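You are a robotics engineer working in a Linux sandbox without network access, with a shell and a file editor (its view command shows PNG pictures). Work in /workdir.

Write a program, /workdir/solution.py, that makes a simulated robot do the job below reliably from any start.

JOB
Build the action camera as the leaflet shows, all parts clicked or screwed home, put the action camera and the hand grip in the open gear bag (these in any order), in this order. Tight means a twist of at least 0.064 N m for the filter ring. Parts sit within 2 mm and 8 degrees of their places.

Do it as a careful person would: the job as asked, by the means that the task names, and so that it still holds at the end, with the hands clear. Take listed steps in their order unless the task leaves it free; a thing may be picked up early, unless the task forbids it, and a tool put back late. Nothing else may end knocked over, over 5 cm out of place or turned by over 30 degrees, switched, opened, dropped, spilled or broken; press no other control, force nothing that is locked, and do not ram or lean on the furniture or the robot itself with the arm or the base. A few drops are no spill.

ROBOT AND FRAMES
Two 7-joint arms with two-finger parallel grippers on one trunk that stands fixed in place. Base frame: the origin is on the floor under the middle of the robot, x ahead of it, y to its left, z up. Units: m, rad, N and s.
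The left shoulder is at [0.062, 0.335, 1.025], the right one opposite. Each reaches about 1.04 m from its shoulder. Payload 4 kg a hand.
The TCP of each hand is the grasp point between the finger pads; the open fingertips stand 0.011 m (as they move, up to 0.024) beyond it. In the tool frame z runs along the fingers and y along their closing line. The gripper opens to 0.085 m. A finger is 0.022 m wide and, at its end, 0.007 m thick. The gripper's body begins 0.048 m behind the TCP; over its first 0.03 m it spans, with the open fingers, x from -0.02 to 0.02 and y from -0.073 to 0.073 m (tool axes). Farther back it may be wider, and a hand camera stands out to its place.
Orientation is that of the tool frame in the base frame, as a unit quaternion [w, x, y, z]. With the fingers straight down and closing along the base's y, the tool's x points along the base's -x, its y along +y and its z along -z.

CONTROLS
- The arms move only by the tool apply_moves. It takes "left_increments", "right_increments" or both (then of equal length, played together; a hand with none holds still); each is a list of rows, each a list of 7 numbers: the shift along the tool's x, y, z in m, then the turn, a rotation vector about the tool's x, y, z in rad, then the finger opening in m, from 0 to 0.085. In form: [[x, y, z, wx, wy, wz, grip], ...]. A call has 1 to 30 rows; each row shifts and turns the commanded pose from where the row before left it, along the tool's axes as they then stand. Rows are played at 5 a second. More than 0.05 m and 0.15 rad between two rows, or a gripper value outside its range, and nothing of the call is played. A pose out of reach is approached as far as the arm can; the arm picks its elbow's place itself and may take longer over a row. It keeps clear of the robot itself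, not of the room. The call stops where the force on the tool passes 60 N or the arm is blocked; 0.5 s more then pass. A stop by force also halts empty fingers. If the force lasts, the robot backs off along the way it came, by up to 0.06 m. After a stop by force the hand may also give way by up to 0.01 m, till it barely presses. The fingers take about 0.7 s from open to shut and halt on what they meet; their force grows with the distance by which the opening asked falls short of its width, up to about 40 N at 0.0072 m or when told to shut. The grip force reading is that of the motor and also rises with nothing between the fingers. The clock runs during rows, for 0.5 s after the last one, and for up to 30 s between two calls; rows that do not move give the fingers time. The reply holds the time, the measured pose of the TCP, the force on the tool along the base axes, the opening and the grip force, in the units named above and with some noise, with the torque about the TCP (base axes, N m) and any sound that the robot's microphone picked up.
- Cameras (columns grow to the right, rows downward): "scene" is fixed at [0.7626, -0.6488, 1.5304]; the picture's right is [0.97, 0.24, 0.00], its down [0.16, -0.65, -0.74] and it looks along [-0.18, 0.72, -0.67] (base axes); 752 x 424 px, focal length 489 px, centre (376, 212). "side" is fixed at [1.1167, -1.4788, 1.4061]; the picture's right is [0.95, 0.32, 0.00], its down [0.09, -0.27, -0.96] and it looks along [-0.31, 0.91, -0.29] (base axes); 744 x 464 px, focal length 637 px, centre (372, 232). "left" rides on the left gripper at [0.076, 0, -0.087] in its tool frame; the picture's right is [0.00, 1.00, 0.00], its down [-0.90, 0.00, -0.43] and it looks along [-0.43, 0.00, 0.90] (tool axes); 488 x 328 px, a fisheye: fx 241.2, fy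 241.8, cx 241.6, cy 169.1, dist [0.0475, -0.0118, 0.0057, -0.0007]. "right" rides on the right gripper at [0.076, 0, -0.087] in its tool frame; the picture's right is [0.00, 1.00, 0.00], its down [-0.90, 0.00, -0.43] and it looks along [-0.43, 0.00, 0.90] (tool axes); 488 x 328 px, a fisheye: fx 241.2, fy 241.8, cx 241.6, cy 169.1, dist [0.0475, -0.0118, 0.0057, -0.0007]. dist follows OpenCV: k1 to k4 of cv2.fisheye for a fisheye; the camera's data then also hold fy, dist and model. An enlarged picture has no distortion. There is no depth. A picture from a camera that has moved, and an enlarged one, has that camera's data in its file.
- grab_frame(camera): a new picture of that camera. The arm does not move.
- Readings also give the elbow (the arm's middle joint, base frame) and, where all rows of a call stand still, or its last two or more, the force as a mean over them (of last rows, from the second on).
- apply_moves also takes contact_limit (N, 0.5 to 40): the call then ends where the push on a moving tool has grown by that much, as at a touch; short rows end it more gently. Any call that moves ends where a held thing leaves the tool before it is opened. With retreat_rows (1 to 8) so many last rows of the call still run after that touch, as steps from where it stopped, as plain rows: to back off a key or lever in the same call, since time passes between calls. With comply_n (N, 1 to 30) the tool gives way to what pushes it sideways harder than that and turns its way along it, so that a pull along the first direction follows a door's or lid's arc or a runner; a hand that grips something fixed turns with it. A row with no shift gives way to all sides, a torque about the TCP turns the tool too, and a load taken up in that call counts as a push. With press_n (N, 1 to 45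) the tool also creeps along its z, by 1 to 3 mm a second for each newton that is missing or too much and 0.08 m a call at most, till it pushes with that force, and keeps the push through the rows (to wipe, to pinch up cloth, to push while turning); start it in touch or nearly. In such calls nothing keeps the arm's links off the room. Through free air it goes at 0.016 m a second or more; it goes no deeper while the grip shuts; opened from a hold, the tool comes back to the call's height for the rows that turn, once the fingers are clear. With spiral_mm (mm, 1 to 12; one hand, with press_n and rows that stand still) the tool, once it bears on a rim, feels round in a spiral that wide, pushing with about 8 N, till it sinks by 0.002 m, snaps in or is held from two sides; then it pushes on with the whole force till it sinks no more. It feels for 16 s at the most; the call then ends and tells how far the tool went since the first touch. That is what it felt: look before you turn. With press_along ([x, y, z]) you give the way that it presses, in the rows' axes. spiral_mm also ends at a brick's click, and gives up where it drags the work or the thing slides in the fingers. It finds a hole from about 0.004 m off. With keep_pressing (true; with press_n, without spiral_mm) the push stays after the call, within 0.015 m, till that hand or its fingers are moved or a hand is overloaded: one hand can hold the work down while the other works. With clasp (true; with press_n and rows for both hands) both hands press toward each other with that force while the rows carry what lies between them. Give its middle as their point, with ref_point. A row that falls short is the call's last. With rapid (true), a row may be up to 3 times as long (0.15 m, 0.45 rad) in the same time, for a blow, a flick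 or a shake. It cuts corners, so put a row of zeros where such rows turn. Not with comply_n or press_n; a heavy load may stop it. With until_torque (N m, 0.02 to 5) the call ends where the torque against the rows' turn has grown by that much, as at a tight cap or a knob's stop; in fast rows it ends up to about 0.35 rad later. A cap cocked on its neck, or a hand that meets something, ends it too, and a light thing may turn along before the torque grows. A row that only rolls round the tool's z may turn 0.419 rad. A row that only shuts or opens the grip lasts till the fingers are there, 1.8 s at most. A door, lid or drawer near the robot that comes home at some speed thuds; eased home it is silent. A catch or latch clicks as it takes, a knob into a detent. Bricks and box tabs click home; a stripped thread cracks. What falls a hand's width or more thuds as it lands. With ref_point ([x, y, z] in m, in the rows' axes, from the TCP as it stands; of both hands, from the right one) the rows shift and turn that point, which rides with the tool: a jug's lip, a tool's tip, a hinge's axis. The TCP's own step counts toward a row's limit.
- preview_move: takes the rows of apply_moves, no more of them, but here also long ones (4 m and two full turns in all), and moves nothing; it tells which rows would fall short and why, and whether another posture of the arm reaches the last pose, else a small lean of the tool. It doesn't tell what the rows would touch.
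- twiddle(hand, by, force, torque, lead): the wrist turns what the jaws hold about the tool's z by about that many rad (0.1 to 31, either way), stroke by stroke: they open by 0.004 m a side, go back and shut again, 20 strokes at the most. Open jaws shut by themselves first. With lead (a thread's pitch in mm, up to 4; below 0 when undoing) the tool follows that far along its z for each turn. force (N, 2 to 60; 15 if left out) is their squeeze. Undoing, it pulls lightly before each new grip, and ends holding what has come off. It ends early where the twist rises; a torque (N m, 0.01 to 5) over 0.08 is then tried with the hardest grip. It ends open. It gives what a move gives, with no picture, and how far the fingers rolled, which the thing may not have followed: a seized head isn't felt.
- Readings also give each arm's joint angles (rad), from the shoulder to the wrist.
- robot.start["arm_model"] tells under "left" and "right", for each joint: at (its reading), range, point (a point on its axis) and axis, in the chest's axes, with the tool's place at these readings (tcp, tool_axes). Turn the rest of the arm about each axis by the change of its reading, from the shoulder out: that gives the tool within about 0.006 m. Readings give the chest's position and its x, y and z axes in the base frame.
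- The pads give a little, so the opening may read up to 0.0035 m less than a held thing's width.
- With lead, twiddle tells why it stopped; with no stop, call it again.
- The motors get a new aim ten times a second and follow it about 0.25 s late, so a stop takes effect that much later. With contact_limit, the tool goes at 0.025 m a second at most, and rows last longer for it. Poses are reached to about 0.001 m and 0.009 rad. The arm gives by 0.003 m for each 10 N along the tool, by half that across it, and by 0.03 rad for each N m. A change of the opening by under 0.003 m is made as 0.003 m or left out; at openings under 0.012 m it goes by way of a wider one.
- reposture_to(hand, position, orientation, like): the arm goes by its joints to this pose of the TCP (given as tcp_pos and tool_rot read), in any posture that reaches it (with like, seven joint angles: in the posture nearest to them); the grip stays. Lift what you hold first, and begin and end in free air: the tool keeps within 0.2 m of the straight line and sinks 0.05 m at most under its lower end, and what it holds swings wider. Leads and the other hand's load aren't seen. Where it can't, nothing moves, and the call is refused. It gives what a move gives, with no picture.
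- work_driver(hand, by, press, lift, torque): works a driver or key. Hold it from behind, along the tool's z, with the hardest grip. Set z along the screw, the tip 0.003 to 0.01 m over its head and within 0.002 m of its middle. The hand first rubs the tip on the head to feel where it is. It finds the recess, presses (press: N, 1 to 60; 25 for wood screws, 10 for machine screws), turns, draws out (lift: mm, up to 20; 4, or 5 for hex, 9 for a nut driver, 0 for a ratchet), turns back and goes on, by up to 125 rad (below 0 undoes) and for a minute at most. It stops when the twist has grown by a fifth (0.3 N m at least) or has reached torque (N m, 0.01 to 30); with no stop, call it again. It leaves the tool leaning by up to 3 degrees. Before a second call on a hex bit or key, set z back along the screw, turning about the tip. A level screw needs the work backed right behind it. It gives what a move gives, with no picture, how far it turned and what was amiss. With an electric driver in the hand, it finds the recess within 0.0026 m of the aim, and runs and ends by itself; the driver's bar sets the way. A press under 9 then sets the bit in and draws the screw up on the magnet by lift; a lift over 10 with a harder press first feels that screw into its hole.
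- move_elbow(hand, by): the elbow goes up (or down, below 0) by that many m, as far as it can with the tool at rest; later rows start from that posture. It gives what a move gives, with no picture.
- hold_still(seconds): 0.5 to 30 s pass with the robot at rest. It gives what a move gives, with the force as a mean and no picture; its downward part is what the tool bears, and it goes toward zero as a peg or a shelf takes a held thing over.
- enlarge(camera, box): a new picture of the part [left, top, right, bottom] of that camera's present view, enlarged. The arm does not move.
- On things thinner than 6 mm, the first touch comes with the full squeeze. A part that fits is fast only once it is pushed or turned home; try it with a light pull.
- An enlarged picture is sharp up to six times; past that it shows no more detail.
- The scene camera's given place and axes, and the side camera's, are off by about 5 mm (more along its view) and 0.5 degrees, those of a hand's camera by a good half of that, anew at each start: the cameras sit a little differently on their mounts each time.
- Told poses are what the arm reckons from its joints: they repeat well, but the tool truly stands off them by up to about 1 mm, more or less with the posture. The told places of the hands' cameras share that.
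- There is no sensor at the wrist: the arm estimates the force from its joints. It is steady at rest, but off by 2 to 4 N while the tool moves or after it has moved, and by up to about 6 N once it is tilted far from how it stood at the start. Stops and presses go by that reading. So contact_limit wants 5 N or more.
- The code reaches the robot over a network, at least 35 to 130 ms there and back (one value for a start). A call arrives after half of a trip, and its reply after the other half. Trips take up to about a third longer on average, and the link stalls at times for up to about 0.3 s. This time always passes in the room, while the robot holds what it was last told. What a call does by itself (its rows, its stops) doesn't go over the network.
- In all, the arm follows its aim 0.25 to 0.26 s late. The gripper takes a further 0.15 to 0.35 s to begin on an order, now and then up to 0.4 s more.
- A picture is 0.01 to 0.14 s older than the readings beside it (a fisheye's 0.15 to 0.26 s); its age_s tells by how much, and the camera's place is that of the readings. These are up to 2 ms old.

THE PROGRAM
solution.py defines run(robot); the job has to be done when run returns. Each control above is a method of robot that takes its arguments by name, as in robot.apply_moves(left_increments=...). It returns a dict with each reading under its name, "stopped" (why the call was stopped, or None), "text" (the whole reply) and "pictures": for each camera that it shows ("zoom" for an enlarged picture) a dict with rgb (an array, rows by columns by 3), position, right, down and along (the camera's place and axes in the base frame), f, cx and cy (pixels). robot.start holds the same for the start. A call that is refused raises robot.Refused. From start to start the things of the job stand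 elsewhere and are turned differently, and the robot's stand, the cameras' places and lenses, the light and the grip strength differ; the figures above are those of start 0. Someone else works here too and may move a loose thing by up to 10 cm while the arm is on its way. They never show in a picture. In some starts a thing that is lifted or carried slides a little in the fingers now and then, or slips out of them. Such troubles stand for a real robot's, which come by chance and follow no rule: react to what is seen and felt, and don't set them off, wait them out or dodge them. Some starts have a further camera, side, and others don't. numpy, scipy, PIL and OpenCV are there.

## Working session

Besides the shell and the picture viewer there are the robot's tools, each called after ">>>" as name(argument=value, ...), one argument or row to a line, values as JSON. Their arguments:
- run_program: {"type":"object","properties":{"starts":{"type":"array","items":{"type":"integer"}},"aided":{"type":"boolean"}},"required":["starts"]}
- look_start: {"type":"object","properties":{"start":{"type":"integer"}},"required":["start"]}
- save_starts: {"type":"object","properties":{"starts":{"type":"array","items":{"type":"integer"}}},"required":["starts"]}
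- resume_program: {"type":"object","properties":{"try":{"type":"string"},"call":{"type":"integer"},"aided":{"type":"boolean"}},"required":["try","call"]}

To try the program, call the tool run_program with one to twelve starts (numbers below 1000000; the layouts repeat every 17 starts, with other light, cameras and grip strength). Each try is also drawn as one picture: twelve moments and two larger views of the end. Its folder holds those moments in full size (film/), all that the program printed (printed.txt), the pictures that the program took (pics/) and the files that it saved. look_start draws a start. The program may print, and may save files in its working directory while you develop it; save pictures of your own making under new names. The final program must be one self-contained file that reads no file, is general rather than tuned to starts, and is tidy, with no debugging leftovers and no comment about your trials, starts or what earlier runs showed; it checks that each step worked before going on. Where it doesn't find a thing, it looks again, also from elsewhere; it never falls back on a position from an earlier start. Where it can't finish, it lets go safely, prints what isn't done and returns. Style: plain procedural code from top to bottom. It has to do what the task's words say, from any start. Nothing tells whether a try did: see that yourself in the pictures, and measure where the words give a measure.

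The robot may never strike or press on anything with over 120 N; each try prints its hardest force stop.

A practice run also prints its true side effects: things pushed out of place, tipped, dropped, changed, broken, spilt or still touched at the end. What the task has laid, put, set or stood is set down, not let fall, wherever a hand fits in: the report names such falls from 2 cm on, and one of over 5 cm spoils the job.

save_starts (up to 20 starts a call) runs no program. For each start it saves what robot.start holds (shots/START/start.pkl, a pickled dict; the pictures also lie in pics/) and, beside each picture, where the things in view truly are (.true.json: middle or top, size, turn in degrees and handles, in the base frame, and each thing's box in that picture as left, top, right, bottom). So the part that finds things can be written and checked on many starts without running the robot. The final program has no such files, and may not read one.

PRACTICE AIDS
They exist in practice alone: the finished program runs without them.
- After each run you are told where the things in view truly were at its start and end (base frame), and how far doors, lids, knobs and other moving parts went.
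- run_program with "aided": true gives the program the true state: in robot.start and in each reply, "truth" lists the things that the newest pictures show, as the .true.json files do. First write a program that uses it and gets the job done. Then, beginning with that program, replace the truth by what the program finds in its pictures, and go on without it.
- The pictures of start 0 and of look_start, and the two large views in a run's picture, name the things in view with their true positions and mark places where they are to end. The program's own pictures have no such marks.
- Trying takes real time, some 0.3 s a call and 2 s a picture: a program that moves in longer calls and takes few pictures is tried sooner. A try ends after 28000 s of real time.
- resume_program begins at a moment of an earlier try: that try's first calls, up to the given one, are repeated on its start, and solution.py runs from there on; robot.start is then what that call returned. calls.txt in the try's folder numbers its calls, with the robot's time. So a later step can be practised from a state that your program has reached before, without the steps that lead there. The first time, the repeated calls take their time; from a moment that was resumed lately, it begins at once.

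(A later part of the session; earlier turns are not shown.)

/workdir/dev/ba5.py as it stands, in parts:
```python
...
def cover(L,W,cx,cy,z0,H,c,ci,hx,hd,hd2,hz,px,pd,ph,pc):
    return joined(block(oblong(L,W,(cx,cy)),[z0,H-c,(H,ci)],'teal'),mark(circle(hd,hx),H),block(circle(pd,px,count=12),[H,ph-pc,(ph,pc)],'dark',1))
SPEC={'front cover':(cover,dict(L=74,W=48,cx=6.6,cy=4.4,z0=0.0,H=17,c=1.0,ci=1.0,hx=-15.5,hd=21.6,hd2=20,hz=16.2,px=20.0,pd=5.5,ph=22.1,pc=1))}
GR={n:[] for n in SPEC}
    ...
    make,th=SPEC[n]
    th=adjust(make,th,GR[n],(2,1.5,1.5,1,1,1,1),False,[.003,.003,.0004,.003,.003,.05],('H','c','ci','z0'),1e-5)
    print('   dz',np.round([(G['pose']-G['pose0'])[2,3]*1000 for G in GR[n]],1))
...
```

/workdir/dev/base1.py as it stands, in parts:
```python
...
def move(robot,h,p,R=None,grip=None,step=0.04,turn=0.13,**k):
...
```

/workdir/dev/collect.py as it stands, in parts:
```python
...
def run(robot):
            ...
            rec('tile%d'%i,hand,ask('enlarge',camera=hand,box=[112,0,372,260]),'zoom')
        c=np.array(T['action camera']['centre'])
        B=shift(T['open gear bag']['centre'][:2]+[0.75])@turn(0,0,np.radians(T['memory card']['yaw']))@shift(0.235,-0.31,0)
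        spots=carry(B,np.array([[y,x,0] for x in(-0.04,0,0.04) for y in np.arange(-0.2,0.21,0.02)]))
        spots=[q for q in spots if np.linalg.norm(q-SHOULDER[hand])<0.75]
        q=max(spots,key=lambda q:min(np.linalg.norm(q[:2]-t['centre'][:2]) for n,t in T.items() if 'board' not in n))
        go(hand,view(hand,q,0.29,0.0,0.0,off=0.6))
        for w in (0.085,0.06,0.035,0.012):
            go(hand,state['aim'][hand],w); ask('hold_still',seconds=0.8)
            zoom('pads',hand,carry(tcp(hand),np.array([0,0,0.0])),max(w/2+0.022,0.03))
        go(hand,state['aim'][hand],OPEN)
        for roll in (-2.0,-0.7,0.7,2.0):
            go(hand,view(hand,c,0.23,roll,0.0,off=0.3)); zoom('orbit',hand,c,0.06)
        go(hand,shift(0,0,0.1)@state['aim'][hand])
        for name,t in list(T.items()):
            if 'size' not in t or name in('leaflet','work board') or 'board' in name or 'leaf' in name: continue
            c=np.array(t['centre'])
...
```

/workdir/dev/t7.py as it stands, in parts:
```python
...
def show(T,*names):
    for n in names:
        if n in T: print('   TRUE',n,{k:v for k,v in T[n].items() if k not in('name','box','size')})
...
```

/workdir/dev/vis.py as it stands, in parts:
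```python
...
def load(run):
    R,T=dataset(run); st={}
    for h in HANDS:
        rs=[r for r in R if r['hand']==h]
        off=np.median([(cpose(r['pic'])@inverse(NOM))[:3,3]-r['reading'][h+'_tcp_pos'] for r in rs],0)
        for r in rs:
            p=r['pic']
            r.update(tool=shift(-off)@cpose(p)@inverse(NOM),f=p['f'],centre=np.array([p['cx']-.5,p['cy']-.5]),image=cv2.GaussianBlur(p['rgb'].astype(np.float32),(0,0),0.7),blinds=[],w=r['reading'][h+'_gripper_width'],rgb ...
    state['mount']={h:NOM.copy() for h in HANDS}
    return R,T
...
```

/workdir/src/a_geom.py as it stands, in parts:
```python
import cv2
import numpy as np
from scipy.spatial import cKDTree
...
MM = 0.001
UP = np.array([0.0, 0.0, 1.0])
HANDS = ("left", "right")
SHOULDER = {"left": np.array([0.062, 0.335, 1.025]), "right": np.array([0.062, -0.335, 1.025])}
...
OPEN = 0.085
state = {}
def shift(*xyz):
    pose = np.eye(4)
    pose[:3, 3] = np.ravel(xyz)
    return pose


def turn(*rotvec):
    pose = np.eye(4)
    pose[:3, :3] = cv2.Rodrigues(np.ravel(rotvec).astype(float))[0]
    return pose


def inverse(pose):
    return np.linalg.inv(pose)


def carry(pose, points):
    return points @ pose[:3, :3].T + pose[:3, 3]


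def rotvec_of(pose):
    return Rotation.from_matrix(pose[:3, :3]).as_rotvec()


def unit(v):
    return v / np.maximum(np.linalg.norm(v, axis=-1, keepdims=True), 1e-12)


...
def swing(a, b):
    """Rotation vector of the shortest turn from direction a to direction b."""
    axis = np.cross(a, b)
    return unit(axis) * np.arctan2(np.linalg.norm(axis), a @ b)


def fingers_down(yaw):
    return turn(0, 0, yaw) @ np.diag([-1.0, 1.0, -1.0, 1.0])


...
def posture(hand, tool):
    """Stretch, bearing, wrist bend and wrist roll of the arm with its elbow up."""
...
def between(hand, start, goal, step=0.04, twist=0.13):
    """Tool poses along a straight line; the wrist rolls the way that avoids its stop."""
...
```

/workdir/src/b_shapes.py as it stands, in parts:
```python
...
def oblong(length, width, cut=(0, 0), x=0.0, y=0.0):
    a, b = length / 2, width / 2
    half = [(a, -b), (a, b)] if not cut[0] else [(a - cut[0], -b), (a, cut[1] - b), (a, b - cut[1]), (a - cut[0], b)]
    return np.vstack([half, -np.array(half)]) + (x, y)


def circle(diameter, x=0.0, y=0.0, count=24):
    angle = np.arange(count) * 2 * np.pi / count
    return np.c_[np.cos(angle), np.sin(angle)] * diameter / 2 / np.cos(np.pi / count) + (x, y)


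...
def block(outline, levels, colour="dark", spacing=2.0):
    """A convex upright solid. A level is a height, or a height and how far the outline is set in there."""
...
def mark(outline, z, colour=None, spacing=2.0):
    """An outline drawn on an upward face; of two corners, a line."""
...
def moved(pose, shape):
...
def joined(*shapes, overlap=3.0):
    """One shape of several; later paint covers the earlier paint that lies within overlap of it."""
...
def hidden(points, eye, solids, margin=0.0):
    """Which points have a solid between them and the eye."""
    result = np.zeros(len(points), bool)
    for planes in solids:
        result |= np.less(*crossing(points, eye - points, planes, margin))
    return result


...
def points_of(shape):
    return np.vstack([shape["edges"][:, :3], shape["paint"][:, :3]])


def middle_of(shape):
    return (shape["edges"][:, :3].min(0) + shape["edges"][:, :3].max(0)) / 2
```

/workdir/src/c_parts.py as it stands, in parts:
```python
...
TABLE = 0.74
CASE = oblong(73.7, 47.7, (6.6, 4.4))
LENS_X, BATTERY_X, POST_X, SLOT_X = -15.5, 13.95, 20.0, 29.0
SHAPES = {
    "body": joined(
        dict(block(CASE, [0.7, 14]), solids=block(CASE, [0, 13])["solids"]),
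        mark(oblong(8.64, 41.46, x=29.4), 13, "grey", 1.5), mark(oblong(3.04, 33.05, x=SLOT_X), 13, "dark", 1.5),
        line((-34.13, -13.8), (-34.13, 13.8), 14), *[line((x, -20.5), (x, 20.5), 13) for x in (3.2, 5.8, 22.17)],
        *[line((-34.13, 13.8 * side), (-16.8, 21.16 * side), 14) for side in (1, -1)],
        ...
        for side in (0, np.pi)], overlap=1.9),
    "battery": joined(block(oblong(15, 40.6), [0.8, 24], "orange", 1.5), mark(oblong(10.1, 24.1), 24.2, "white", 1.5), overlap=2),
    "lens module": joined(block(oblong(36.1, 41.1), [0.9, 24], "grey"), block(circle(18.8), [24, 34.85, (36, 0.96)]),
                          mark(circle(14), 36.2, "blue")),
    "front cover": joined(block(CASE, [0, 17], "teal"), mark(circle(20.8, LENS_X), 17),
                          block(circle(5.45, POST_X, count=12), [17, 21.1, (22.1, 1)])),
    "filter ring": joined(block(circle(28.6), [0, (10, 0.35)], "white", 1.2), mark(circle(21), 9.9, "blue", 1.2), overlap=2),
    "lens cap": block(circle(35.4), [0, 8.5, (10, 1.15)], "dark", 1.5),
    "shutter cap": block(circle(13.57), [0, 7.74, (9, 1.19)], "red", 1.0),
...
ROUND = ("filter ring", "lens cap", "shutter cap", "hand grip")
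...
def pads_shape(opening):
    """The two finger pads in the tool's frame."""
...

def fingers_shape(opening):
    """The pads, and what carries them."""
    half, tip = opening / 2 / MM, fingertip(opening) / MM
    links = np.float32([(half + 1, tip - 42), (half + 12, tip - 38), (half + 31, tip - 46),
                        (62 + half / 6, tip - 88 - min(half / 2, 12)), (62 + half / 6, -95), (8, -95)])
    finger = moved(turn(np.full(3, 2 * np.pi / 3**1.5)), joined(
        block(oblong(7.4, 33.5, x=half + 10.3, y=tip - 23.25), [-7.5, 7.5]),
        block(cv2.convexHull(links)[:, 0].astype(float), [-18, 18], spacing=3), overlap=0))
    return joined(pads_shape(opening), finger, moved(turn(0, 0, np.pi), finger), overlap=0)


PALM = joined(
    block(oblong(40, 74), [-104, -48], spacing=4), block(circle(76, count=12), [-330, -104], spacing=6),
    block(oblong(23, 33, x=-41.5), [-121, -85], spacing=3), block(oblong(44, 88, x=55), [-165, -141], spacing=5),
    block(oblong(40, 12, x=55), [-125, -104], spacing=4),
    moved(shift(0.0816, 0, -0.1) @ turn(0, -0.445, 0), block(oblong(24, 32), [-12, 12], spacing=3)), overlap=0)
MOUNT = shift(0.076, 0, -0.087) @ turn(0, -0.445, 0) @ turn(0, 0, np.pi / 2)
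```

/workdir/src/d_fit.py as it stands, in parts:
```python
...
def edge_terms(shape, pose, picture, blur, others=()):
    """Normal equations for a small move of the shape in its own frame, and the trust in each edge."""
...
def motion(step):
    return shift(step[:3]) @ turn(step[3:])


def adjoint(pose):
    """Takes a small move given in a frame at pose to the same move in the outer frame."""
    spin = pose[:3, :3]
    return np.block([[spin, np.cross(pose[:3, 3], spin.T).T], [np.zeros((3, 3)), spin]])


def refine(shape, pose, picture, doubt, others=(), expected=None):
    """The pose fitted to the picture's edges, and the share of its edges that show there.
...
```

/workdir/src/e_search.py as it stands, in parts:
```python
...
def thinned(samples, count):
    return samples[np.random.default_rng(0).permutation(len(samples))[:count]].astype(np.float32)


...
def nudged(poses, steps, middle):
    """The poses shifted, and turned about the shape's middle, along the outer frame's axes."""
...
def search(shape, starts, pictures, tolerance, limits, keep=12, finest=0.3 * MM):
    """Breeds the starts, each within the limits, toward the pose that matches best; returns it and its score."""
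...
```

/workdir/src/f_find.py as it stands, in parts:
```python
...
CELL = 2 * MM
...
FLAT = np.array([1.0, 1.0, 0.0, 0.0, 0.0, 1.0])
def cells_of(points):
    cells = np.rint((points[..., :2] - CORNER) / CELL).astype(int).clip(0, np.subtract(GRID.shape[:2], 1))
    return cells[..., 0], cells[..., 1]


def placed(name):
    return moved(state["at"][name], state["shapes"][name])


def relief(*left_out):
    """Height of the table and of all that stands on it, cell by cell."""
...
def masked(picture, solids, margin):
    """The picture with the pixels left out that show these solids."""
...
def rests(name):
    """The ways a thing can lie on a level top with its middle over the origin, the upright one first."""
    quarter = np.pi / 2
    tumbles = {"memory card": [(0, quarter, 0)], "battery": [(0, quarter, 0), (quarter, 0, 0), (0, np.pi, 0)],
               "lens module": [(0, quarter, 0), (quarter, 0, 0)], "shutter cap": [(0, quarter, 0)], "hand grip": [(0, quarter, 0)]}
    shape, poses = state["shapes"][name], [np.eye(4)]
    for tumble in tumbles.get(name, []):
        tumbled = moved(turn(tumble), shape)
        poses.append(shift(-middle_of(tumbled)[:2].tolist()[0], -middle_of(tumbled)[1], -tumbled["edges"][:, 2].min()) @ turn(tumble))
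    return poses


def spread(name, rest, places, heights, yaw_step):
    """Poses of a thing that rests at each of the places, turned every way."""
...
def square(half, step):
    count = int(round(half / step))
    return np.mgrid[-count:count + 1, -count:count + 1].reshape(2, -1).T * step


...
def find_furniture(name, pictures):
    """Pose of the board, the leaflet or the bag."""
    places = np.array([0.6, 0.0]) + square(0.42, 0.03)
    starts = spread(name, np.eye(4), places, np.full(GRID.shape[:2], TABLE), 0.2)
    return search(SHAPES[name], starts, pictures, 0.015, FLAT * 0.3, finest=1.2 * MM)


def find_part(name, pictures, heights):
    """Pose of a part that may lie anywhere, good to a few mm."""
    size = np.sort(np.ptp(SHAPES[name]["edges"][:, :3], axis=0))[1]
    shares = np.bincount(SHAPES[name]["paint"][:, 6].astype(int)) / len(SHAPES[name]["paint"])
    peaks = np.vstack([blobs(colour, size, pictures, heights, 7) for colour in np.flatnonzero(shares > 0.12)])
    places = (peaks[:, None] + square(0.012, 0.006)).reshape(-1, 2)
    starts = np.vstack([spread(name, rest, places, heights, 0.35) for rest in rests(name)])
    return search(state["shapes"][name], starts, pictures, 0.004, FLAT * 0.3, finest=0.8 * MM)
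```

View /tmp/m.png

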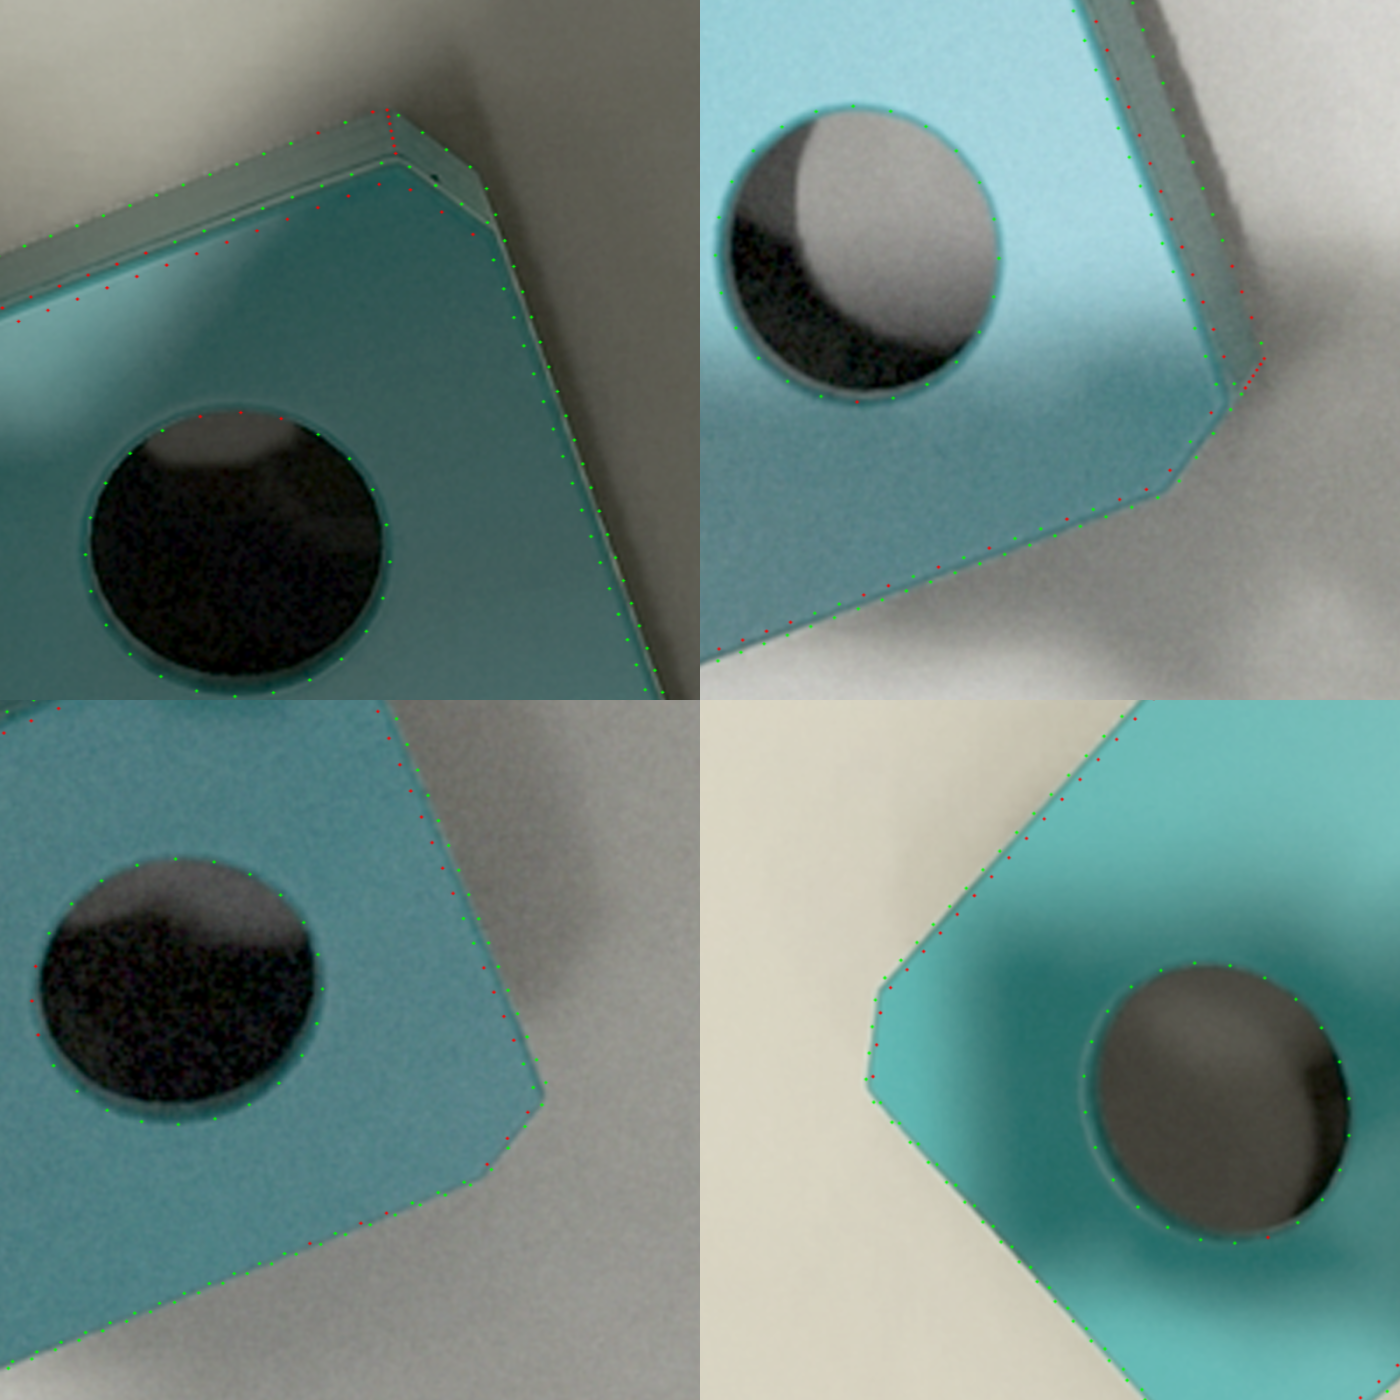

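```bash
cd /workdir/dev; sed -i "s/\[z0,H-c,(H,ci)\],'teal'),mark(circle(hd,hx),H)/[z0,(H,ci)],'teal'),mark(circle(hd,hx),H),mark(circle(hd2,hx),hz)/; s/c=1.0,ci=1.0/c=1.0,ci=0.2/; s/('H','c','ci','z0')/('H','c','z0')/" ba5.py; python3 ba5.py
```

```text
quality 0.84 min 0.71 rms 0.41 px jitter 0.000 mm {'L': 74.09, 'W': 48.19, 'cx': 6.82, 'cy': 4.51, 'z0': -0.0, 'H': 17.0, 'c': 1.0, 'ci': 0.28, 'hx': -15.48, 'hd': 20.88, 'hd2': 20.0, 'hz': 16.2, 'px': 20.06, 'pd': 5.47, 'ph': 22.09, 'pc': 1.02}
   dz [ 0.3 -1.  -0.3 -0.3  0.2 -0.1  0.1  0.1  0.2  0.6 -0.1 -0.2  0.1 -0.3  0.4  0.1  0.1 -0.1  0.2  0.1  0.3  0.  -0.3 -0.4  0.3 -0.1  0.1  0.1 -0.2  0.2 -0.  -0.1 -0.2 -0.1]
```

```bash
cd /workdir; python3 - <<'E'
import pickle,numpy as np,glob
s=pickle.load(open('shots/0/start.pkl','rb'))
for h in('left','right'):
    print(h,[ (j['at'],j['range']) for j in (s['arm_model'][h]['joints'] if 'joints' in s['arm_model'][h] else s['arm_model'][h])] if True else 0)
for i in range(0,17,3):
    s=pickle.load(open(f'shots/{i}/start.pkl','rb')); p=s['pictures']['left']; print({k:(v.shape if k=='rgb' else v) for k,v in p.items() if k in('rgb','f','fy','cx','cy','dist')},s['left_tcp_pos'],s['chest position'])
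E
grep -h "short" runs/01[234]_*/printed.txt | head -20; grep -h "pictures" runs/01[234]_*/printed.txt | head -3; grep -rh "stopped in" runs/00*/calls.txt runs/00*/printed.txt | cut -c1-100 | sort | uniq -c | sort -rn | head -3; head -5 runs/011_start4/calls.txt | cut -c1-200
```

```text
short left 0.0163 [ 0.75 -0.78  1.9   2.01] [0.77, 1.203, 0.182, 0.023, -0.178, 1.861, -2.0]
45 pictures 158.7
47 pictures 156.0
47 pictures 157.0
      1 touch: p=[567.1 -88.8 790.3] yaw=-65.1 F=[-0.2, -1.0, 3.5] T=[-0.01, 0.08, -0.02] w=0.0019 t=19.7 ["
      1 touch: p=[556.8 -89.  789.1] yaw=-154.8 F=[-0.8, 0.1, 3.4] T=[-0.05, -0.05, -0.09] w=0.0403 t=60.2 [
      1 touch: p=[548.2 -91.9 790.4] yaw=23.5 F=[0.4, -0.7, 3.4] T=[-0.03, 0.08, 0.11] w=0.0479 t=150.0 ["st
1 4.0 s apply_moves
2 8.5 s apply_moves
3 9.4 s apply_moves
4 10.6 s apply_moves
5 11.9 s apply_movesTraceback (most recent call last):
  File "<stdin>", line 4, in <module>
TypeError: string indices must be integers, not 'str'
```

```bash
cd /workdir; python3 - <<'E'
import pickle,numpy as np,glob
s=pickle.load(open('shots/0/start.pkl','rb'))
for h in('left','right'):
    m=s['arm_model'][h]; print(h,m['range'] if 'range' in m else m)
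for i in range(0,17,3):
    s=pickle.load(open(f'shots/{i}/start.pkl','rb')); p=s['pictures']['left']; print({k:(v.shape if k=='rgb' else v) for k,v in p.items() if k in('rgb','f','fy','cx','cy','dist')},s['left_tcp_pos'],s['chest position'])
E
grep -rh "stopped in" runs/00*/printed.txt | head -1; grep -rhi "heard" runs/0*/printed.txt | sed 's/.*heard/heard/' | sort | uniq -c
```

```text
left [[-3.05433, 3.05433], [-2.19911, 2.19911], [-3.05433, 3.05433], [0.03491, 2.53073], [-3.05433, 3.05433], [-2.04204, 2.04204], [-3.05433, 3.05433]]
right [[-3.05433, 3.05433], [-2.19911, 2.19911], [-3.05433, 3.05433], [0.03491, 2.53073], [-3.05433, 3.05433], [-2.04204, 2.04204], [-3.05433, 3.05433]]
{'f': 241.2, 'cx': 241.6, 'cy': 169.1, 'fy': 241.8, 'dist': array([ 0.0475, -0.0118,  0.0057, -0.0007]), 'rgb': (328, 488, 3)} [0.3517, 0.1336, 1.1642] [0.0001, 0.0, 1.0248]
{'f': 241.2, 'cx': 241.6, 'cy': 169.1, 'fy': 241.8, 'dist': array([ 0.0475, -0.0118,  0.0057, -0.0007]), 'rgb': (328, 488, 3)} [0.4192, 0.1893, 1.1086] [0.0, -0.0002, 1.0248]
{'f': 241.2, 'cx': 241.6, 'cy': 169.1, 'fy': 241.8, 'dist': array([ 0.0475, -0.0118,  0.0057, -0.0007]), 'rgb': (328, 488, 3)} [0.4237, 0.1783, 1.0921] [-0.0, 0.0001, 1.0247]
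{'f': 241.2, 'cx': 241.6, 'cy': 169.1, 'fy': 241.8, 'dist': array([ 0.0475, -0.0118,  0.0057, -0.0007]), 'rgb': (328, 488, 3)} [0.417, 0.1952, 1.1545] [0.0, -0.0, 1.0249]
{'f': 241.2, 'cx': 241.6, 'cy': 169.1, 'fy': 241.8, 'dist': array([ 0.0475, -0.0118,  0.0057, -0.0007]), 'rgb': (328, 488, 3)} [0.366, 0.0866, 1.1377] [0.0, -0.0001, 1.0248]
{'f': 241.2, 'cx': 241.6, 'cy': 169.1, 'fy': 241.8, 'dist': array([ 0.0475, -0.0118,  0.0057, -0.0007]), 'rgb': (328, 488, 3)} [0.3655, 0.0891, 1.1395] [0.0002, -0.0001, 1.0248]
touch d mm [ -0.4   0.5 -25.8] deg [0. 0. 0.] at [ 559.9 -219.5  763.8] [-0.1, 0.4, 4.0] stopped in row 11 (right hand): the force on the tool changed by as much as was asked; the commanded pose now lies on the row's line, as far along as the tool got 41.0 0.0
      3 heard: snap']
```

```bash
cd /workdir/src; python3 - <<'E'
import re
s=open('c_parts.py').read()
s=s.replace('''    "front cover": joined(block(CASE, [0, 17], "teal"), mark(circle(20.8, LENS_X), 17),''','''    "front cover": joined(block(oblong(74.1, 48.2, (6.8, 4.5)), [0, (17, 0.28)], "teal"), mark(circle(20.9, LENS_X), 17),''')
s=s.replace('''block(oblong(15, 40.6), [0.8, 24], "orange", 1.5)''','''block(oblong(15, 40.6), [(0, 0.8), 0.8, 24], "orange", 1.5)''')
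s=s.replace('''block(oblong(36.1, 41.1), [0.9, 24], "grey")''','''block(oblong(36.1, 41.1), [(0, 0.9), 0.9, 24], "grey")''')
s=s.replace('''def fingers_shape(opening):''','''@cache
def fingers_shape(opening):''')
open('c_parts.py','w').write(s)
s=open('a_geom.py').read()
s=s.replace('import cv2\n','from functools import cache\n\nimport cv2\n',1)
open('a_geom.py','w').write(s)
s=open('f_find.py').read()
s=s.replace('''    size = np.sort(np.ptp(SHAPES[name]["edges"][:, :3], axis=0))[1]
    shares = np.bincount(SHAPES[name]["paint"][:, 6].astype(int)) / len(SHAPES[name]["paint"])
''','''    shape = state["shapes"][name] if name == "body" else SHAPES[name]
    size = np.sort(np.ptp(shape["edges"][:, :3], axis=0))[1]
    shares = np.bincount(shape["paint"][:, 6].astype(int)) / len(shape["paint"])
''')
s=s.replace('''shift(-middle_of(tumbled)[:2].tolist()[0], -middle_of(tumbled)[1], -tumbled["edges"][:, 2].min())''','''shift(*-middle_of(tumbled)[:2], -tumbled["edges"][:, 2].min())''')
open('f_find.py','w').write(s)
E
cat > g_move.py <<'E'


# ---------------------------------------------------------------- moving
# One hand works at a time, the other waits aside.

class Mishap(Exception):
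    """A step didn't work out; it calls for a new look and another try."""


def ask(method, **arguments):
    reply = getattr(state["robot"], method)(**arguments)
    if "left_tcp_pos" in reply:
        state["reading"] = reply
    if any(line.startswith("heard") and "snap" in line for line in reply["text"].splitlines()):
        state["snapped"] = True
    return reply


def reading(name):
    return state["reading"][f"{state['hand']}_{name}"]


def tcp():
    return shift(reading("tcp_pos")) @ turn(Rotation.from_quat(np.roll(reading("tool_rot"), -1)).as_rotvec())


def raised(pose, height):
    return shift(0, 0, height) @ pose


def follow(poses, **options):
    """Leads the tool from where it stands through the poses; tells whether a touch ended the move."""
    steps = [inverse(a) @ b for a, b in zip([tcp(), *poses], poses)]
    rows = [[*step[:3, 3].tolist(), *rotvec_of(step).tolist(), float(state["opening"])] for step in steps]
    for first in range(0, len(rows), 30):
        stopped = ask("apply_moves", **{state["hand"] + "_increments": rows[first:first + 30]}, **options)["stopped"]
        check_hold()
        if stopped and "as much as was asked" not in stopped:
            raise Mishap(stopped)
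        if stopped:
            return True
    return False


def check_hold():
    name = state["held"]
    if name and reading("gripper_width") < max(state["width"] - 5 * MM, state["width"] / 2):
        state["held"] = None
        raise Mishap(f"the {name} slipped out of the fingers")


def straight(goal, step=0.03, **options):
    return follow(between(state["hand"], tcp(), goal, step), **options)


def set_fingers(opening):
    state["opening"] = opening
    follow([tcp()])


def creep(goal, tolerance=0.25 * MM):
    """Works off what friction in the joints leaves of a move."""
    for _ in range(6):
        error = inverse(tcp()) @ goal
        if np.linalg.norm(error[:3, 3]) < tolerance and np.linalg.norm(rotvec_of(error)) < 16 * tolerance:
            return
        straight(goal)


def grown(heights, margin):
    size = 2 * int(round(margin / CELL)) + 1
    return cv2.dilate(heights, cv2.getStructuringElement(cv2.MORPH_ELLIPSE, (size, size)))


@cache
def hand_points(*openings):
    return np.vstack([points_of(PALM), *[points_of(fingers_shape(opening)) for opening in openings]])


def headroom(pose, points, heights):
    """How far the lowest of the points stays above the map; below zero where they would strike it."""
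    points = carry(pose, points)
    return (points[:, 2] - heights[cells_of(points)]).min()


def travel(goal, opening=None):
    """Goes to the goal, and on the way rises just enough to pass over what stands there."""
    hand, start = state["hand"], tcp()
    opening = state["opening"] if opening is None else opening
    points = hand_points(round(reading("gripper_width"), 3))
    if state["held"]:
        points = np.vstack([points, carry(state["grip"], points_of(state["shapes"][state["held"]]))])
    else:
        points = np.vstack([points, hand_points(opening)])
    heights = grown(relief(), 0.016)
    line = [start, *between(hand, start, goal, 0.02)]
    levels = np.array([pose[2, 3] + max(0.012 - headroom(pose, points, heights), 0) for pose in line])
    path = [start]
    for i, pose in enumerate(line):
        path += between(hand, path[-1], raised(pose, levels[max(i - 2, 0):i + 3].max() - pose[2, 3]))
    state["opening"] = opening
    follow([*path[1:], path[-1], *between(hand, path[-1], goal, 0.02), goal])
    if np.linalg.norm(tcp()[:3, 3] - goal[:3, 3]) > 4 * MM:
        straight(goal)


def park():
    side = 1 if state["hand"] == "left" else -1
    travel(shift(0.33, 0.4 * side, 1.1) @ fingers_down(np.pi + 0.24 * side), OPEN)


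def use(hand):
    if hand != state["hand"]:
        park()
        state["hand"] = hand


def strain(hand, tool):
    """How awkward a pose is for an arm; infinite where it is out of reach."""
    stretch, _, bend, roll = posture(hand, tool)
    lean = np.arccos(np.clip(-tool[2, 2], -1, 1))
    if not (0.3 < stretch < 0.725 and 0.35 < bend < 1.95 and abs(roll) < 2.4 and lean < 1.05):
        return np.inf
    return 15 * max(stretch - 0.63, 0) + 0.05 * roll**2 + lean**2


def push():
    """The force with which the tool presses along its fingers."""
    return -tcp()[:3, 2] @ reading("ft_force")


def ease_off(idle):
    """Backs off till the tool presses no more than it did in free air."""
    for _ in range(6):
        if push() < idle + 2.5:
            return
        follow([tcp() @ shift(0, 0, -0.3 * MM * (push() - idle))] * 2)
E
cat > h_look.py <<'E'


# ---------------------------------------------------------------- looking

FURNITURE = ("board", "leaflet", "bag")
LOOSE = ("hand grip", "front cover", "body", "battery", "lens module", "filter ring", "memory card", "lens cap", "shutter cap")
# The share of its edges that a thing shows at least where it has been found.
FOUND = 0.45


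def told_camera(shot):
    pose = shift(shot["position"])
    pose[:3, :3] = Rotation.from_matrix(np.transpose([shot["right"], shot["down"], shot["along"]])).as_matrix()
    return pose


def photograph(target, radius):
    """An enlarged picture by the working hand of what lies within radius of the target."""
    hand = state["hand"]
    lens = state["robot"].start["pictures"][hand]
    ray = carry(inverse(tcp() @ MOUNT), target)
    angle = np.arccos(unit(ray)[2])
    middle = (lens["cx"], lens["cy"]) + lens["f"] * (angle + lens["dist"][0] * angle**3) * unit(ray[:2])
    half = int(np.clip(lens["f"] * radius / np.linalg.norm(ray), 41, 160))
    middle = np.clip(middle, half, np.subtract(lens["rgb"].shape[1::-1], half)).astype(int)
    shot = ask("enlarge", camera=hand, box=np.r_[middle - half, middle + half].tolist())["pictures"]["zoom"]
    image = cv2.GaussianBlur(shot["rgb"].astype(np.float32), (0, 0), 0.7) / state["tint"].get(hand, np.float32(1))
    tool = shift(-state["offset"][hand]) @ told_camera(shot) @ inverse(MOUNT)
    blinds = moved(tool, fingers_shape(round(reading("gripper_width"), 4)))["solids"]
    return masked({"hand": hand, "tool": tool, "f": shot["f"], "centre": np.array([shot["cx"], shot["cy"]]) - 0.5,
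                   "image": image, "blinds": blinds, "free": np.ones(image.shape[:2], bool)}, blinds, 1.5 * MM)


def past_load(picture):
    """The picture without what the hand holds."""
    if not state["held"]:
        return picture
    solids = moved(picture["tool"] @ state["grip"], state["shapes"][state["held"]])["solids"]
    return masked(dict(picture, blinds=picture["blinds"] + solids), solids, 1.5 * MM)


def viewpoint(hand, target, distance, lean, roll=0.0, slant=0.24):
    """The tool pose from which the camera sees the target at this distance, slanted from the fingers' line."""
    x, y, _ = target - SHOULDER[hand]
    eye = MOUNT[:3, 3] + distance * np.array([-np.sin(slant), 0, np.cos(slant)])
    return shift(target) @ turn(0, 0, np.arctan2(y, x)) @ turn(0, -lean, 0) @ fingers_down(np.pi + roll) @ shift(-eye)


def solids_but(*names):
    return [solid for name in state["at"] if name not in names for solid in placed(name)["solids"]]


def look_at(name, distance, radius, slant=0.24, across=None):
    """A picture of a thing from a pose with a clear view of it; with across, from that direction or its opposite."""
    shape = placed(name)
    target, points = middle_of(shape), thinned(shape["edges"], 60)[:, :3]
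    others, heights = solids_but(name, "board"), grown(relief(), 0.016)
    options = []
    for hand in [state["hand"]] if state["held"] else HANDS:
        for lean in np.arange(0, 0.8, 0.15):
            for roll in np.arange(-2.1, 2.2, 0.7):
                tool = viewpoint(hand, target, distance, lean, roll, slant)
                tool = raised(tool, max(0.02 - headroom(tool, hand_points(OPEN), heights), 0))
                eye = carry(tool, MOUNT[:3, 3])
                cost = strain(hand, tool) + 0.5 * (hand != state["hand"]) + 10 * hidden(points, eye, others).mean()
                options.append((cost - (0 if across is None else 8 * abs(across @ unit(eye - target))), hand, tool))
    _, hand, tool = min(options, key=lambda option: option[0])
    use(hand)
    travel(tool)
    return past_load(photograph(target, radius))


def tint_of(images):
    """The colour in which a camera shows the board's mat, which is the coolest of what is bright and wide."""
    colours = np.vstack([image.reshape(-1, 3)[::7] for image in images]) + 8
    colours = colours[(colours[:, 1] > np.percentile(colours[:, 1], 55)) & (colours.max(1) < 255)]
    coolness = colours[:, 2] / colours[:, 0]
    low, high = np.percentile(coolness, (70, 90))
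    tint = colours[(coolness > low) & (coolness < high)].mean(0) - 8
    return np.float32(tint / tint[1])


def overview():
    """Pictures that together show the whole work place."""
    pictures = []
    for hand in sorted(HANDS, key=lambda hand: hand != state["hand"]):
        use(hand)
        near, far = (0.13, 0.22) if hand == "left" else (-0.13, -0.13)
        for target, distance, lean in (((0.42, near, 0.76), 0.4, 0.24), ((0.68, far, 0.76), 0.43, 0.55)):
            travel(viewpoint(hand, np.array(target), distance, lean), OPEN)
            pictures.append(photograph(np.array(target), 0.54 * distance))
        if hand not in state["tint"]:
            state["tint"][hand] = tint_of([picture["image"] for picture in pictures[-2:]])
            for picture in pictures[-2:]:
                picture["image"] /= state["tint"][hand]
    return pictures


def draw_map(pictures, names):
    """Puts the furniture and these loose things on the map; what isn't seen stays off it."""
    packed = {name: inverse(state["at"]["bag"]) @ state["at"][name] for name in state["packed"]}
    state["at"] = {}
    for name in FURNITURE:
        board = placed("board")["solids"] if "board" in state["at"] else []
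        pose, score = find_furniture(name, [masked(picture, board, 2 * MM) for picture in pictures])
        if score < 0.12:
            raise Mishap(f"the {name} isn't to be seen")
        state["at"][name] = pose
        if name != "board":
            pictures = [masked(picture, placed(name)["solids"], 2 * MM) for picture in pictures]
    state["at"].update({name: state["at"]["bag"] @ pose for name, pose in packed.items()})
    if state["holder"] is not None:
        state["at"]["holder"] = state["at"]["board"] @ state["holder"]
    for name in names:
        pose, score = find_part(name, pictures, relief())
        if score > 0.12:
            state["at"][name] = pose
        if score > 0.25:
            pictures = [masked(picture, placed(name)["solids"], MM) for picture in pictures]


def calibrate():
    """Finds how the working hand's camera truly sits, from the finger pads at several openings."""
    hand, sights = state["hand"], []
    spots = carry(state["at"]["board"], np.c_[square(0.2, 0.05) * (1, 0), np.full(81, 9 * MM)])
    spot = min(spots, key=lambda spot: abs(np.linalg.norm(spot - SHOULDER[hand]) - 0.6))
    travel(viewpoint(hand, spot, 0.29, 0, slant=0.6))
    for opening in (0.012, 0.035, 0.06, OPEN):
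        set_fingers(opening)
        ask("hold_still", seconds=0.8)
        picture = photograph(tcp()[:3, 3], max(opening / 2 + 0.022, 0.03))
        sights.append((pads_shape(reading("gripper_width")),
                       dict(picture, tool=np.eye(4), blinds=[], free=np.ones_like(picture["free"]),
                            colours=np.full((len(COLOURS), *picture["free"].shape), 0.4, np.float32))))
    pads, picture = sights[1]
    starts = np.array([shift(MOUNT[:3, :3] @ (x, y, z)) for x, y in square(7.5 * MM, 1.5 * MM) for z in (-5 * MM, 0, 5 * MM)])
    mount = inverse(search(pads, starts, [picture], MM, np.array([2, 2, 4, 10, 10, 10]) * MM)[0]) @ MOUNT
    prior = np.diag(1 / np.repeat([0.004, 0.006], 3) ** 2)
    for blur in (3, 2, 2, 1.5, 1.5, 1, 1, 1, 1):
        state["mount"][hand], lever, off = mount, -adjoint(mount), inverse(MOUNT) @ mount
        normals, pulls, _ = zip(*[edge_terms(pads, np.eye(4), picture, blur) for pads, picture in sights])
        mount = mount @ motion(np.linalg.solve(lever.T @ sum(normals) @ lever + prior,
                                               lever.T @ sum(pulls) - prior @ np.r_[off[:3, 3], rotvec_of(off)]))


def survey():
    """Maps all that lies about."""
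    pictures = overview()
    for hand in sorted(set(HANDS) - set(state["calibrated"]), key=lambda hand: hand != state["hand"]):
        if not state["at"]:
            draw_map(pictures, ["hand grip"])
        use(hand)
        calibrate()
        state["calibrated"].append(hand)
    draw_map(pictures, [name for name in LOOSE if name not in state["fitted"] + state["packed"]])


def radius_of(name):
    return np.ptp(state["shapes"][name]["edges"][:, :3], axis=0).max() / 2


def measure(name, picture, reach=4 * MM, sure=None):
    """Corrects the place of a thing that is known to within reach; tells whether it shows there."""
    shape, known = state["shapes"][name], state["at"][name]
    tilt = 0.003 if abs(known[2, :3]).max() > 0.999 else 0.05
    spin = 0.001 if name in ROUND and known[2, 2] > 0.999 else 0.1
    if sure:
        pose, doubt = known, np.array([sure, sure, sure, tilt, tilt, min(spin, sure / radius_of(name))])
    else:
        starts = np.array([shift(x, y, 0) @ known for x, y in square(reach, 2 * MM)])
        pose = search(shape, starts, [picture], 1.5 * MM, np.array([2 * MM, 2 * MM, MM, tilt, tilt, 2 * spin]), 6)[0]
        doubt = np.array([2 * MM, 2 * MM, MM, tilt, tilt, spin])
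        pose = nudged(pose[None], np.r_[0, 0, 0, swing(pose[:3, :3] @ known[2, :3], UP)][None], middle_of(shape))[0]
    pose, share = refine(shape, pose, picture, doubt, solids_but(name, "board"))
    if share >= FOUND:
        state["at"][name] = pose
    return share >= FOUND


def measure_grip(picture):
    """Corrects where the held thing sits in the fingers."""
    name, known = state["held"], state["grip"]
    shape, picture = state["shapes"][name], dict(picture, tool=np.eye(4), blinds=fingers_shape(round(reading("gripper_width"), 4))["solids"])
    doubt = np.array([1.5 * MM, 0.3 * MM, 0.7 * MM, 0.004, 0.02, 0.004])
    pose, share = refine(shape, known, picture, doubt)
    steps = np.array([(x, 0, z, 0, pitch, 0) for x, z in square(9 * MM, 3 * MM) for pitch in np.arange(-0.45, 0.5, 0.15)])
    starts = nudged(np.tile(known, (len(steps), 1, 1)), steps, middle_of(shape))
    slid = search(shape, starts, [picture], 2 * MM, np.array([4 * MM, 0.5 * MM, 4 * MM, 0, 0.2, 0]), 6)[0]
    slid, slid_share = refine(shape, slid, picture, doubt)
    if max(share, slid_share) < 0.3:
        raise Mishap(f"the {name} isn't to be seen in the fingers")
    state["grip"] = slid if slid_share > share + 0.05 else pose


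def resting_pose(name, pictures):
    """How a thing lies near its mapped place, and the share of its edges that show."""
    shape, others = state["shapes"][name], solids_but(name, "board")
    places, ground = middle_of(placed(name))[:2] + square(9 * MM, 3 * MM), relief(*LOOSE, "holder")
    starts = np.vstack([spread(name, rest, places, ground, 0.2) for rest in rests(name)])
    flat = search(shape, starts, pictures, 2 * MM, FLAT * 0.3, 8)[0]
    flat, share = refine(shape, flat, pictures[-1], np.array([2 * MM, 2 * MM, 0.5 * MM, 0.003, 0.003, 0.1]), others)
    if share < 0.75 and np.ptp(ground[cells_of(places.mean(0) + circle(2.5 * radius_of(name)))]) > 0:
        # It may lean on the edge of the board.
        starts = np.vstack([spread(name, rest, places[::4], np.full_like(ground, TABLE + 4 * MM), 0.3) for rest in rests(name)])
        starts = np.vstack([nudged(starts, np.tile([0, 0, 0, *lean, 0], (len(starts), 1)), middle_of(shape)) for lean in circle(0.56, count=8)])
        leaning = search(shape, starts, pictures, 3 * MM, np.array([0.02, 0.02, 0.004, 0.25, 0.25, 0.5]))[0]
        leaning, leaning_share = refine(shape, leaning, pictures[-1], np.array([2 * MM, 2 * MM, MM, 0.1, 0.1, 0.1]), others)
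        if leaning_share > share + 0.2:
            return leaning, leaning_share
    return flat, share


def locate(name):
    """Finds from close by how a thing lies; where it isn't in its place, looks for it round about."""
    if name not in state["at"]:
        raise Mishap(f"the {name} isn't to be seen")
    for _ in range(2):
        pictures = [look_at(name, 0.21, radius_of(name) + 0.022)]
        pose, share = resting_pose(name, pictures)
        if share >= FOUND and pose[2, 2] < 0.7:
            # Which end of a lying thing is its top shows only from the side.
            state["at"][name] = pose
            pictures.insert(0, look_at(name, 0.19, radius_of(name) + 0.022, 0.55, pose[:3, 2]))
            pose, share = resting_pose(name, pictures)
        if share >= FOUND:
            state["at"][name] = pose
            return
        picture = masked(look_at(name, 0.32, 0.17), solids_but(name, "board"), MM)
        state["at"][name] = find_part(name, [picture], relief(name))[0]
    raise Mishap(f"the {name} isn't where it was seen")
E
```

```text
(no output)
```

```bash
cd /workdir/runs; for r in 005_start4 006_start4; do echo == $r; grep -v "cam in\|move off" $r/printed.txt | grep "touch\|press\|base of\|spiral\|TRUE" | paste -s -d' \n' | sed 's/T=\[[^]]*\]//; s/yaw=[^ ]*//' | cut -c1-170 | head -36; done; grep -l "shutter" */printed.txt
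```

```text
== 005_start4
touch d mm [ -0.4   0.5 -25.8] deg [0. 0. 0.] at [ 559.9 -219.5  763.8] [-0.1, 0.4, 4.0] stopped in row 11 (right hand): the force on the tool changed by as much as was a
press d mm [0.  0.1 0. ] deg [-0.11 -0.11  0.  ] at [ 560.2 -219.5  763.8] [-7.4, -2.6, 29.8] None 48.1 0.0 touch d mm [-0.5  0.5 -0.9] deg [ 0.11 -0.11  0.  ] at [ 559.9
touch d mm [ -0.9  -0.2 -14.3] deg [0. 0. 0.] at [ 559.7 -220.4  772.4] [0.3, -1.5, 5.2] stopped in row 7 (right hand): the force on the tool changed by as much as was as
touch d mm [  0.    0.2 -21.9] deg [ 0.11 -0.    0.  ] at [ 560.2 -220.1  770. ] [-2.3, -0.5, 4.3] stopped in row 9 (right hand): the force on the tool changed by as much
touch d mm [  0.3  -0.3 -27.9] deg [0.11 0.11 0.  ] at [ 560.5 -219.7  759.6] [-0.2, -1.0, 3.5] stopped in row 12 (right hand): the force on the tool changed by as much a
== 006_start4
   base of part at 17.12744081577522 touch: p=[567.1 -88.8 790.3]  F=[-0.2, -1.0, 3.5]  w=0.0019 t=19.7 ["stopped in row 11 (right hand): the force on the tool changed by
   base of part at 3.3274408157751845 spiral: p=[567.8 -84.2 790.3]  F=[-2.3, -2.3, 10.4]  w=0.0019 t=36.9 ['the right tool went since the first touch: [0.0003, 0.004, 0.
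   base of part at 3.3274408157751845 press 15: p=[568.6 -83.9 790.2]  F=[-2.7, -2.5, 14.4]  w=0.0019 t=39.0 []
   base of part at 3.2274408157751955 press 25: p=[569.4 -83.4 790. ]  F=[-4.0, -3.4, 25.0]  w=0.0019 t=41.2 []
   base of part at 3.0274408157752175 press 35: p=[570.6 -82.6 789.9]  F=[-5.3, -4.7, 34.2]  w=0.0019 t=43.3 []
   base of part at 2.9274408157752285    TRUE action camera {'centre': [0.544, -0.095, 0.756], 'yaw': 25.0, 'tilt': 0, 'foot_top_z': [0.749, 0.763]}
   TRUE memory card {'centre': [0.571, -0.082, 0.765], 'yaw': 25.0, 'tilt': 0, 'foot_top_z': [0.753, 0.777]}    base of part at 17.35362659249473
touch: p=[556.8 -89.  789.1]  F=[-0.8, 0.1, 3.4]  w=0.0403 t=60.2 ["stopped in row 10 (right hand): the force on the tool changed by as much as was asked; the commanded p
spiral: p=[559.8 -89.3 789. ]  F=[1.0, 5.6, 8.3]  w=0.0403 t=77.4 ['the right tool went since the first touch: [0.0031, -0.0005, -0.0001]']    base of part at 3.853626592
press 15: p=[560.  -89.9 789. ]  F=[-1.6, 3.3, 15.4]  w=0.0403 t=79.5 []    base of part at 3.8536265924947743
press 25: p=[561.  -90.2 788.6]  F=[-2.7, 2.3, 24.6]  w=0.0403 t=81.7 []    base of part at 3.4536265924947074
press 35: p=[562.3 -90.  788. ]  F=[-4.8, 0.3, 34.3]  w=0.0403 t=83.8 []    base of part at 2.8536265924947735
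   TRUE action camera {'centre': [0.549, -0.096, 0.756], 'yaw': 25.0, 'tilt': 0, 'foot_top_z': [0.749, 0.763]}    TRUE camera battery {'centre': [0.562, -0.091, 0.765], '
   base of part at 18.053626592494766 touch: p=[ 535.5 -102.2  795.9]  F=[0.2, -1.8, 4.0]  w=0.0407 t=99.0 ["stopped in row 7 (right hand): the force on the tool changed 
   base of part at 10.753626592494792 spiral: p=[532.8 -99.  793.8]  F=[-2.4, -4.8, 12.3]  w=0.0407 t=116.2 ['the right tool went since the first touch: [-0.0026, 0.0033,
   base of part at 8.653626592494689 press 15: p=[533.5 -98.  794. ]  F=[-2.0, -4.5, 13.6]  w=0.0407 t=118.3 []
   base of part at 8.853626592494779 press 25: p=[533.8 -97.7 793.8]  F=[-5.7, -5.7, 24.7]  w=0.0407 t=120.5 []
   base of part at 8.653626592494689 press 35: p=[534.1 -97.4 789.1]  F=[-8.9, -6.3, 34.7]  w=0.0407 t=122.6 ['heard: snap']
   base of part at 3.9536265924947633    TRUE action camera {'centre': [0.549, -0.092, 0.756], 'yaw': 23.0, 'tilt': 0, 'foot_top_z': [0.749, 0.763]}
   TRUE lens module {'centre': [0.534, -0.098, 0.771], 'yaw': 25.0, 'tilt': 0, 'foot_top_z': [0.753, 0.789]}    base of part at 41.52715561393128
touch: p=[548.2 -91.9 790.4]  F=[0.4, -0.7, 3.4]  w=0.0479 t=150.0 ["stopped in row 17 (right hand): the force on the tool changed by as much as was asked; the commanded 
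spiral: p=[550.8 -90.6 790.2]  F=[-2.4, 4.1, 8.6]  w=0.0479 t=167.1 ['the right tool went since the first touch: [0.0023, 0.0009, 0.0]']    base of part at 15.12715561393
press 15: p=[551.9 -91.3 790. ]  F=[-3.1, 2.9, 14.3]  w=0.0479 t=169.3 []    base of part at 14.927155613931319
press 25: p=[552.6 -91.3 788.8]  F=[-5.1, 1.7, 25.4]  w=0.0479 t=171.4 ['heard: snap']    base of part at 13.727155613931231
press 35: p=[554.1 -91.5 788.6]  F=[-6.2, 1.4, 34.8]  w=0.0479 t=173.6 []    base of part at 13.527155613931253
   TRUE action camera {'centre': [0.555, -0.092, 0.756], 'yaw': 22.0, 'tilt': 0, 'foot_top_z': [0.749, 0.763]}    TRUE front cover {'centre': [0.555, -0.092, 0.774], 'yaw
003_start2/printed.txt
010_start4/printed.txt
011_start4/printed.txt
```

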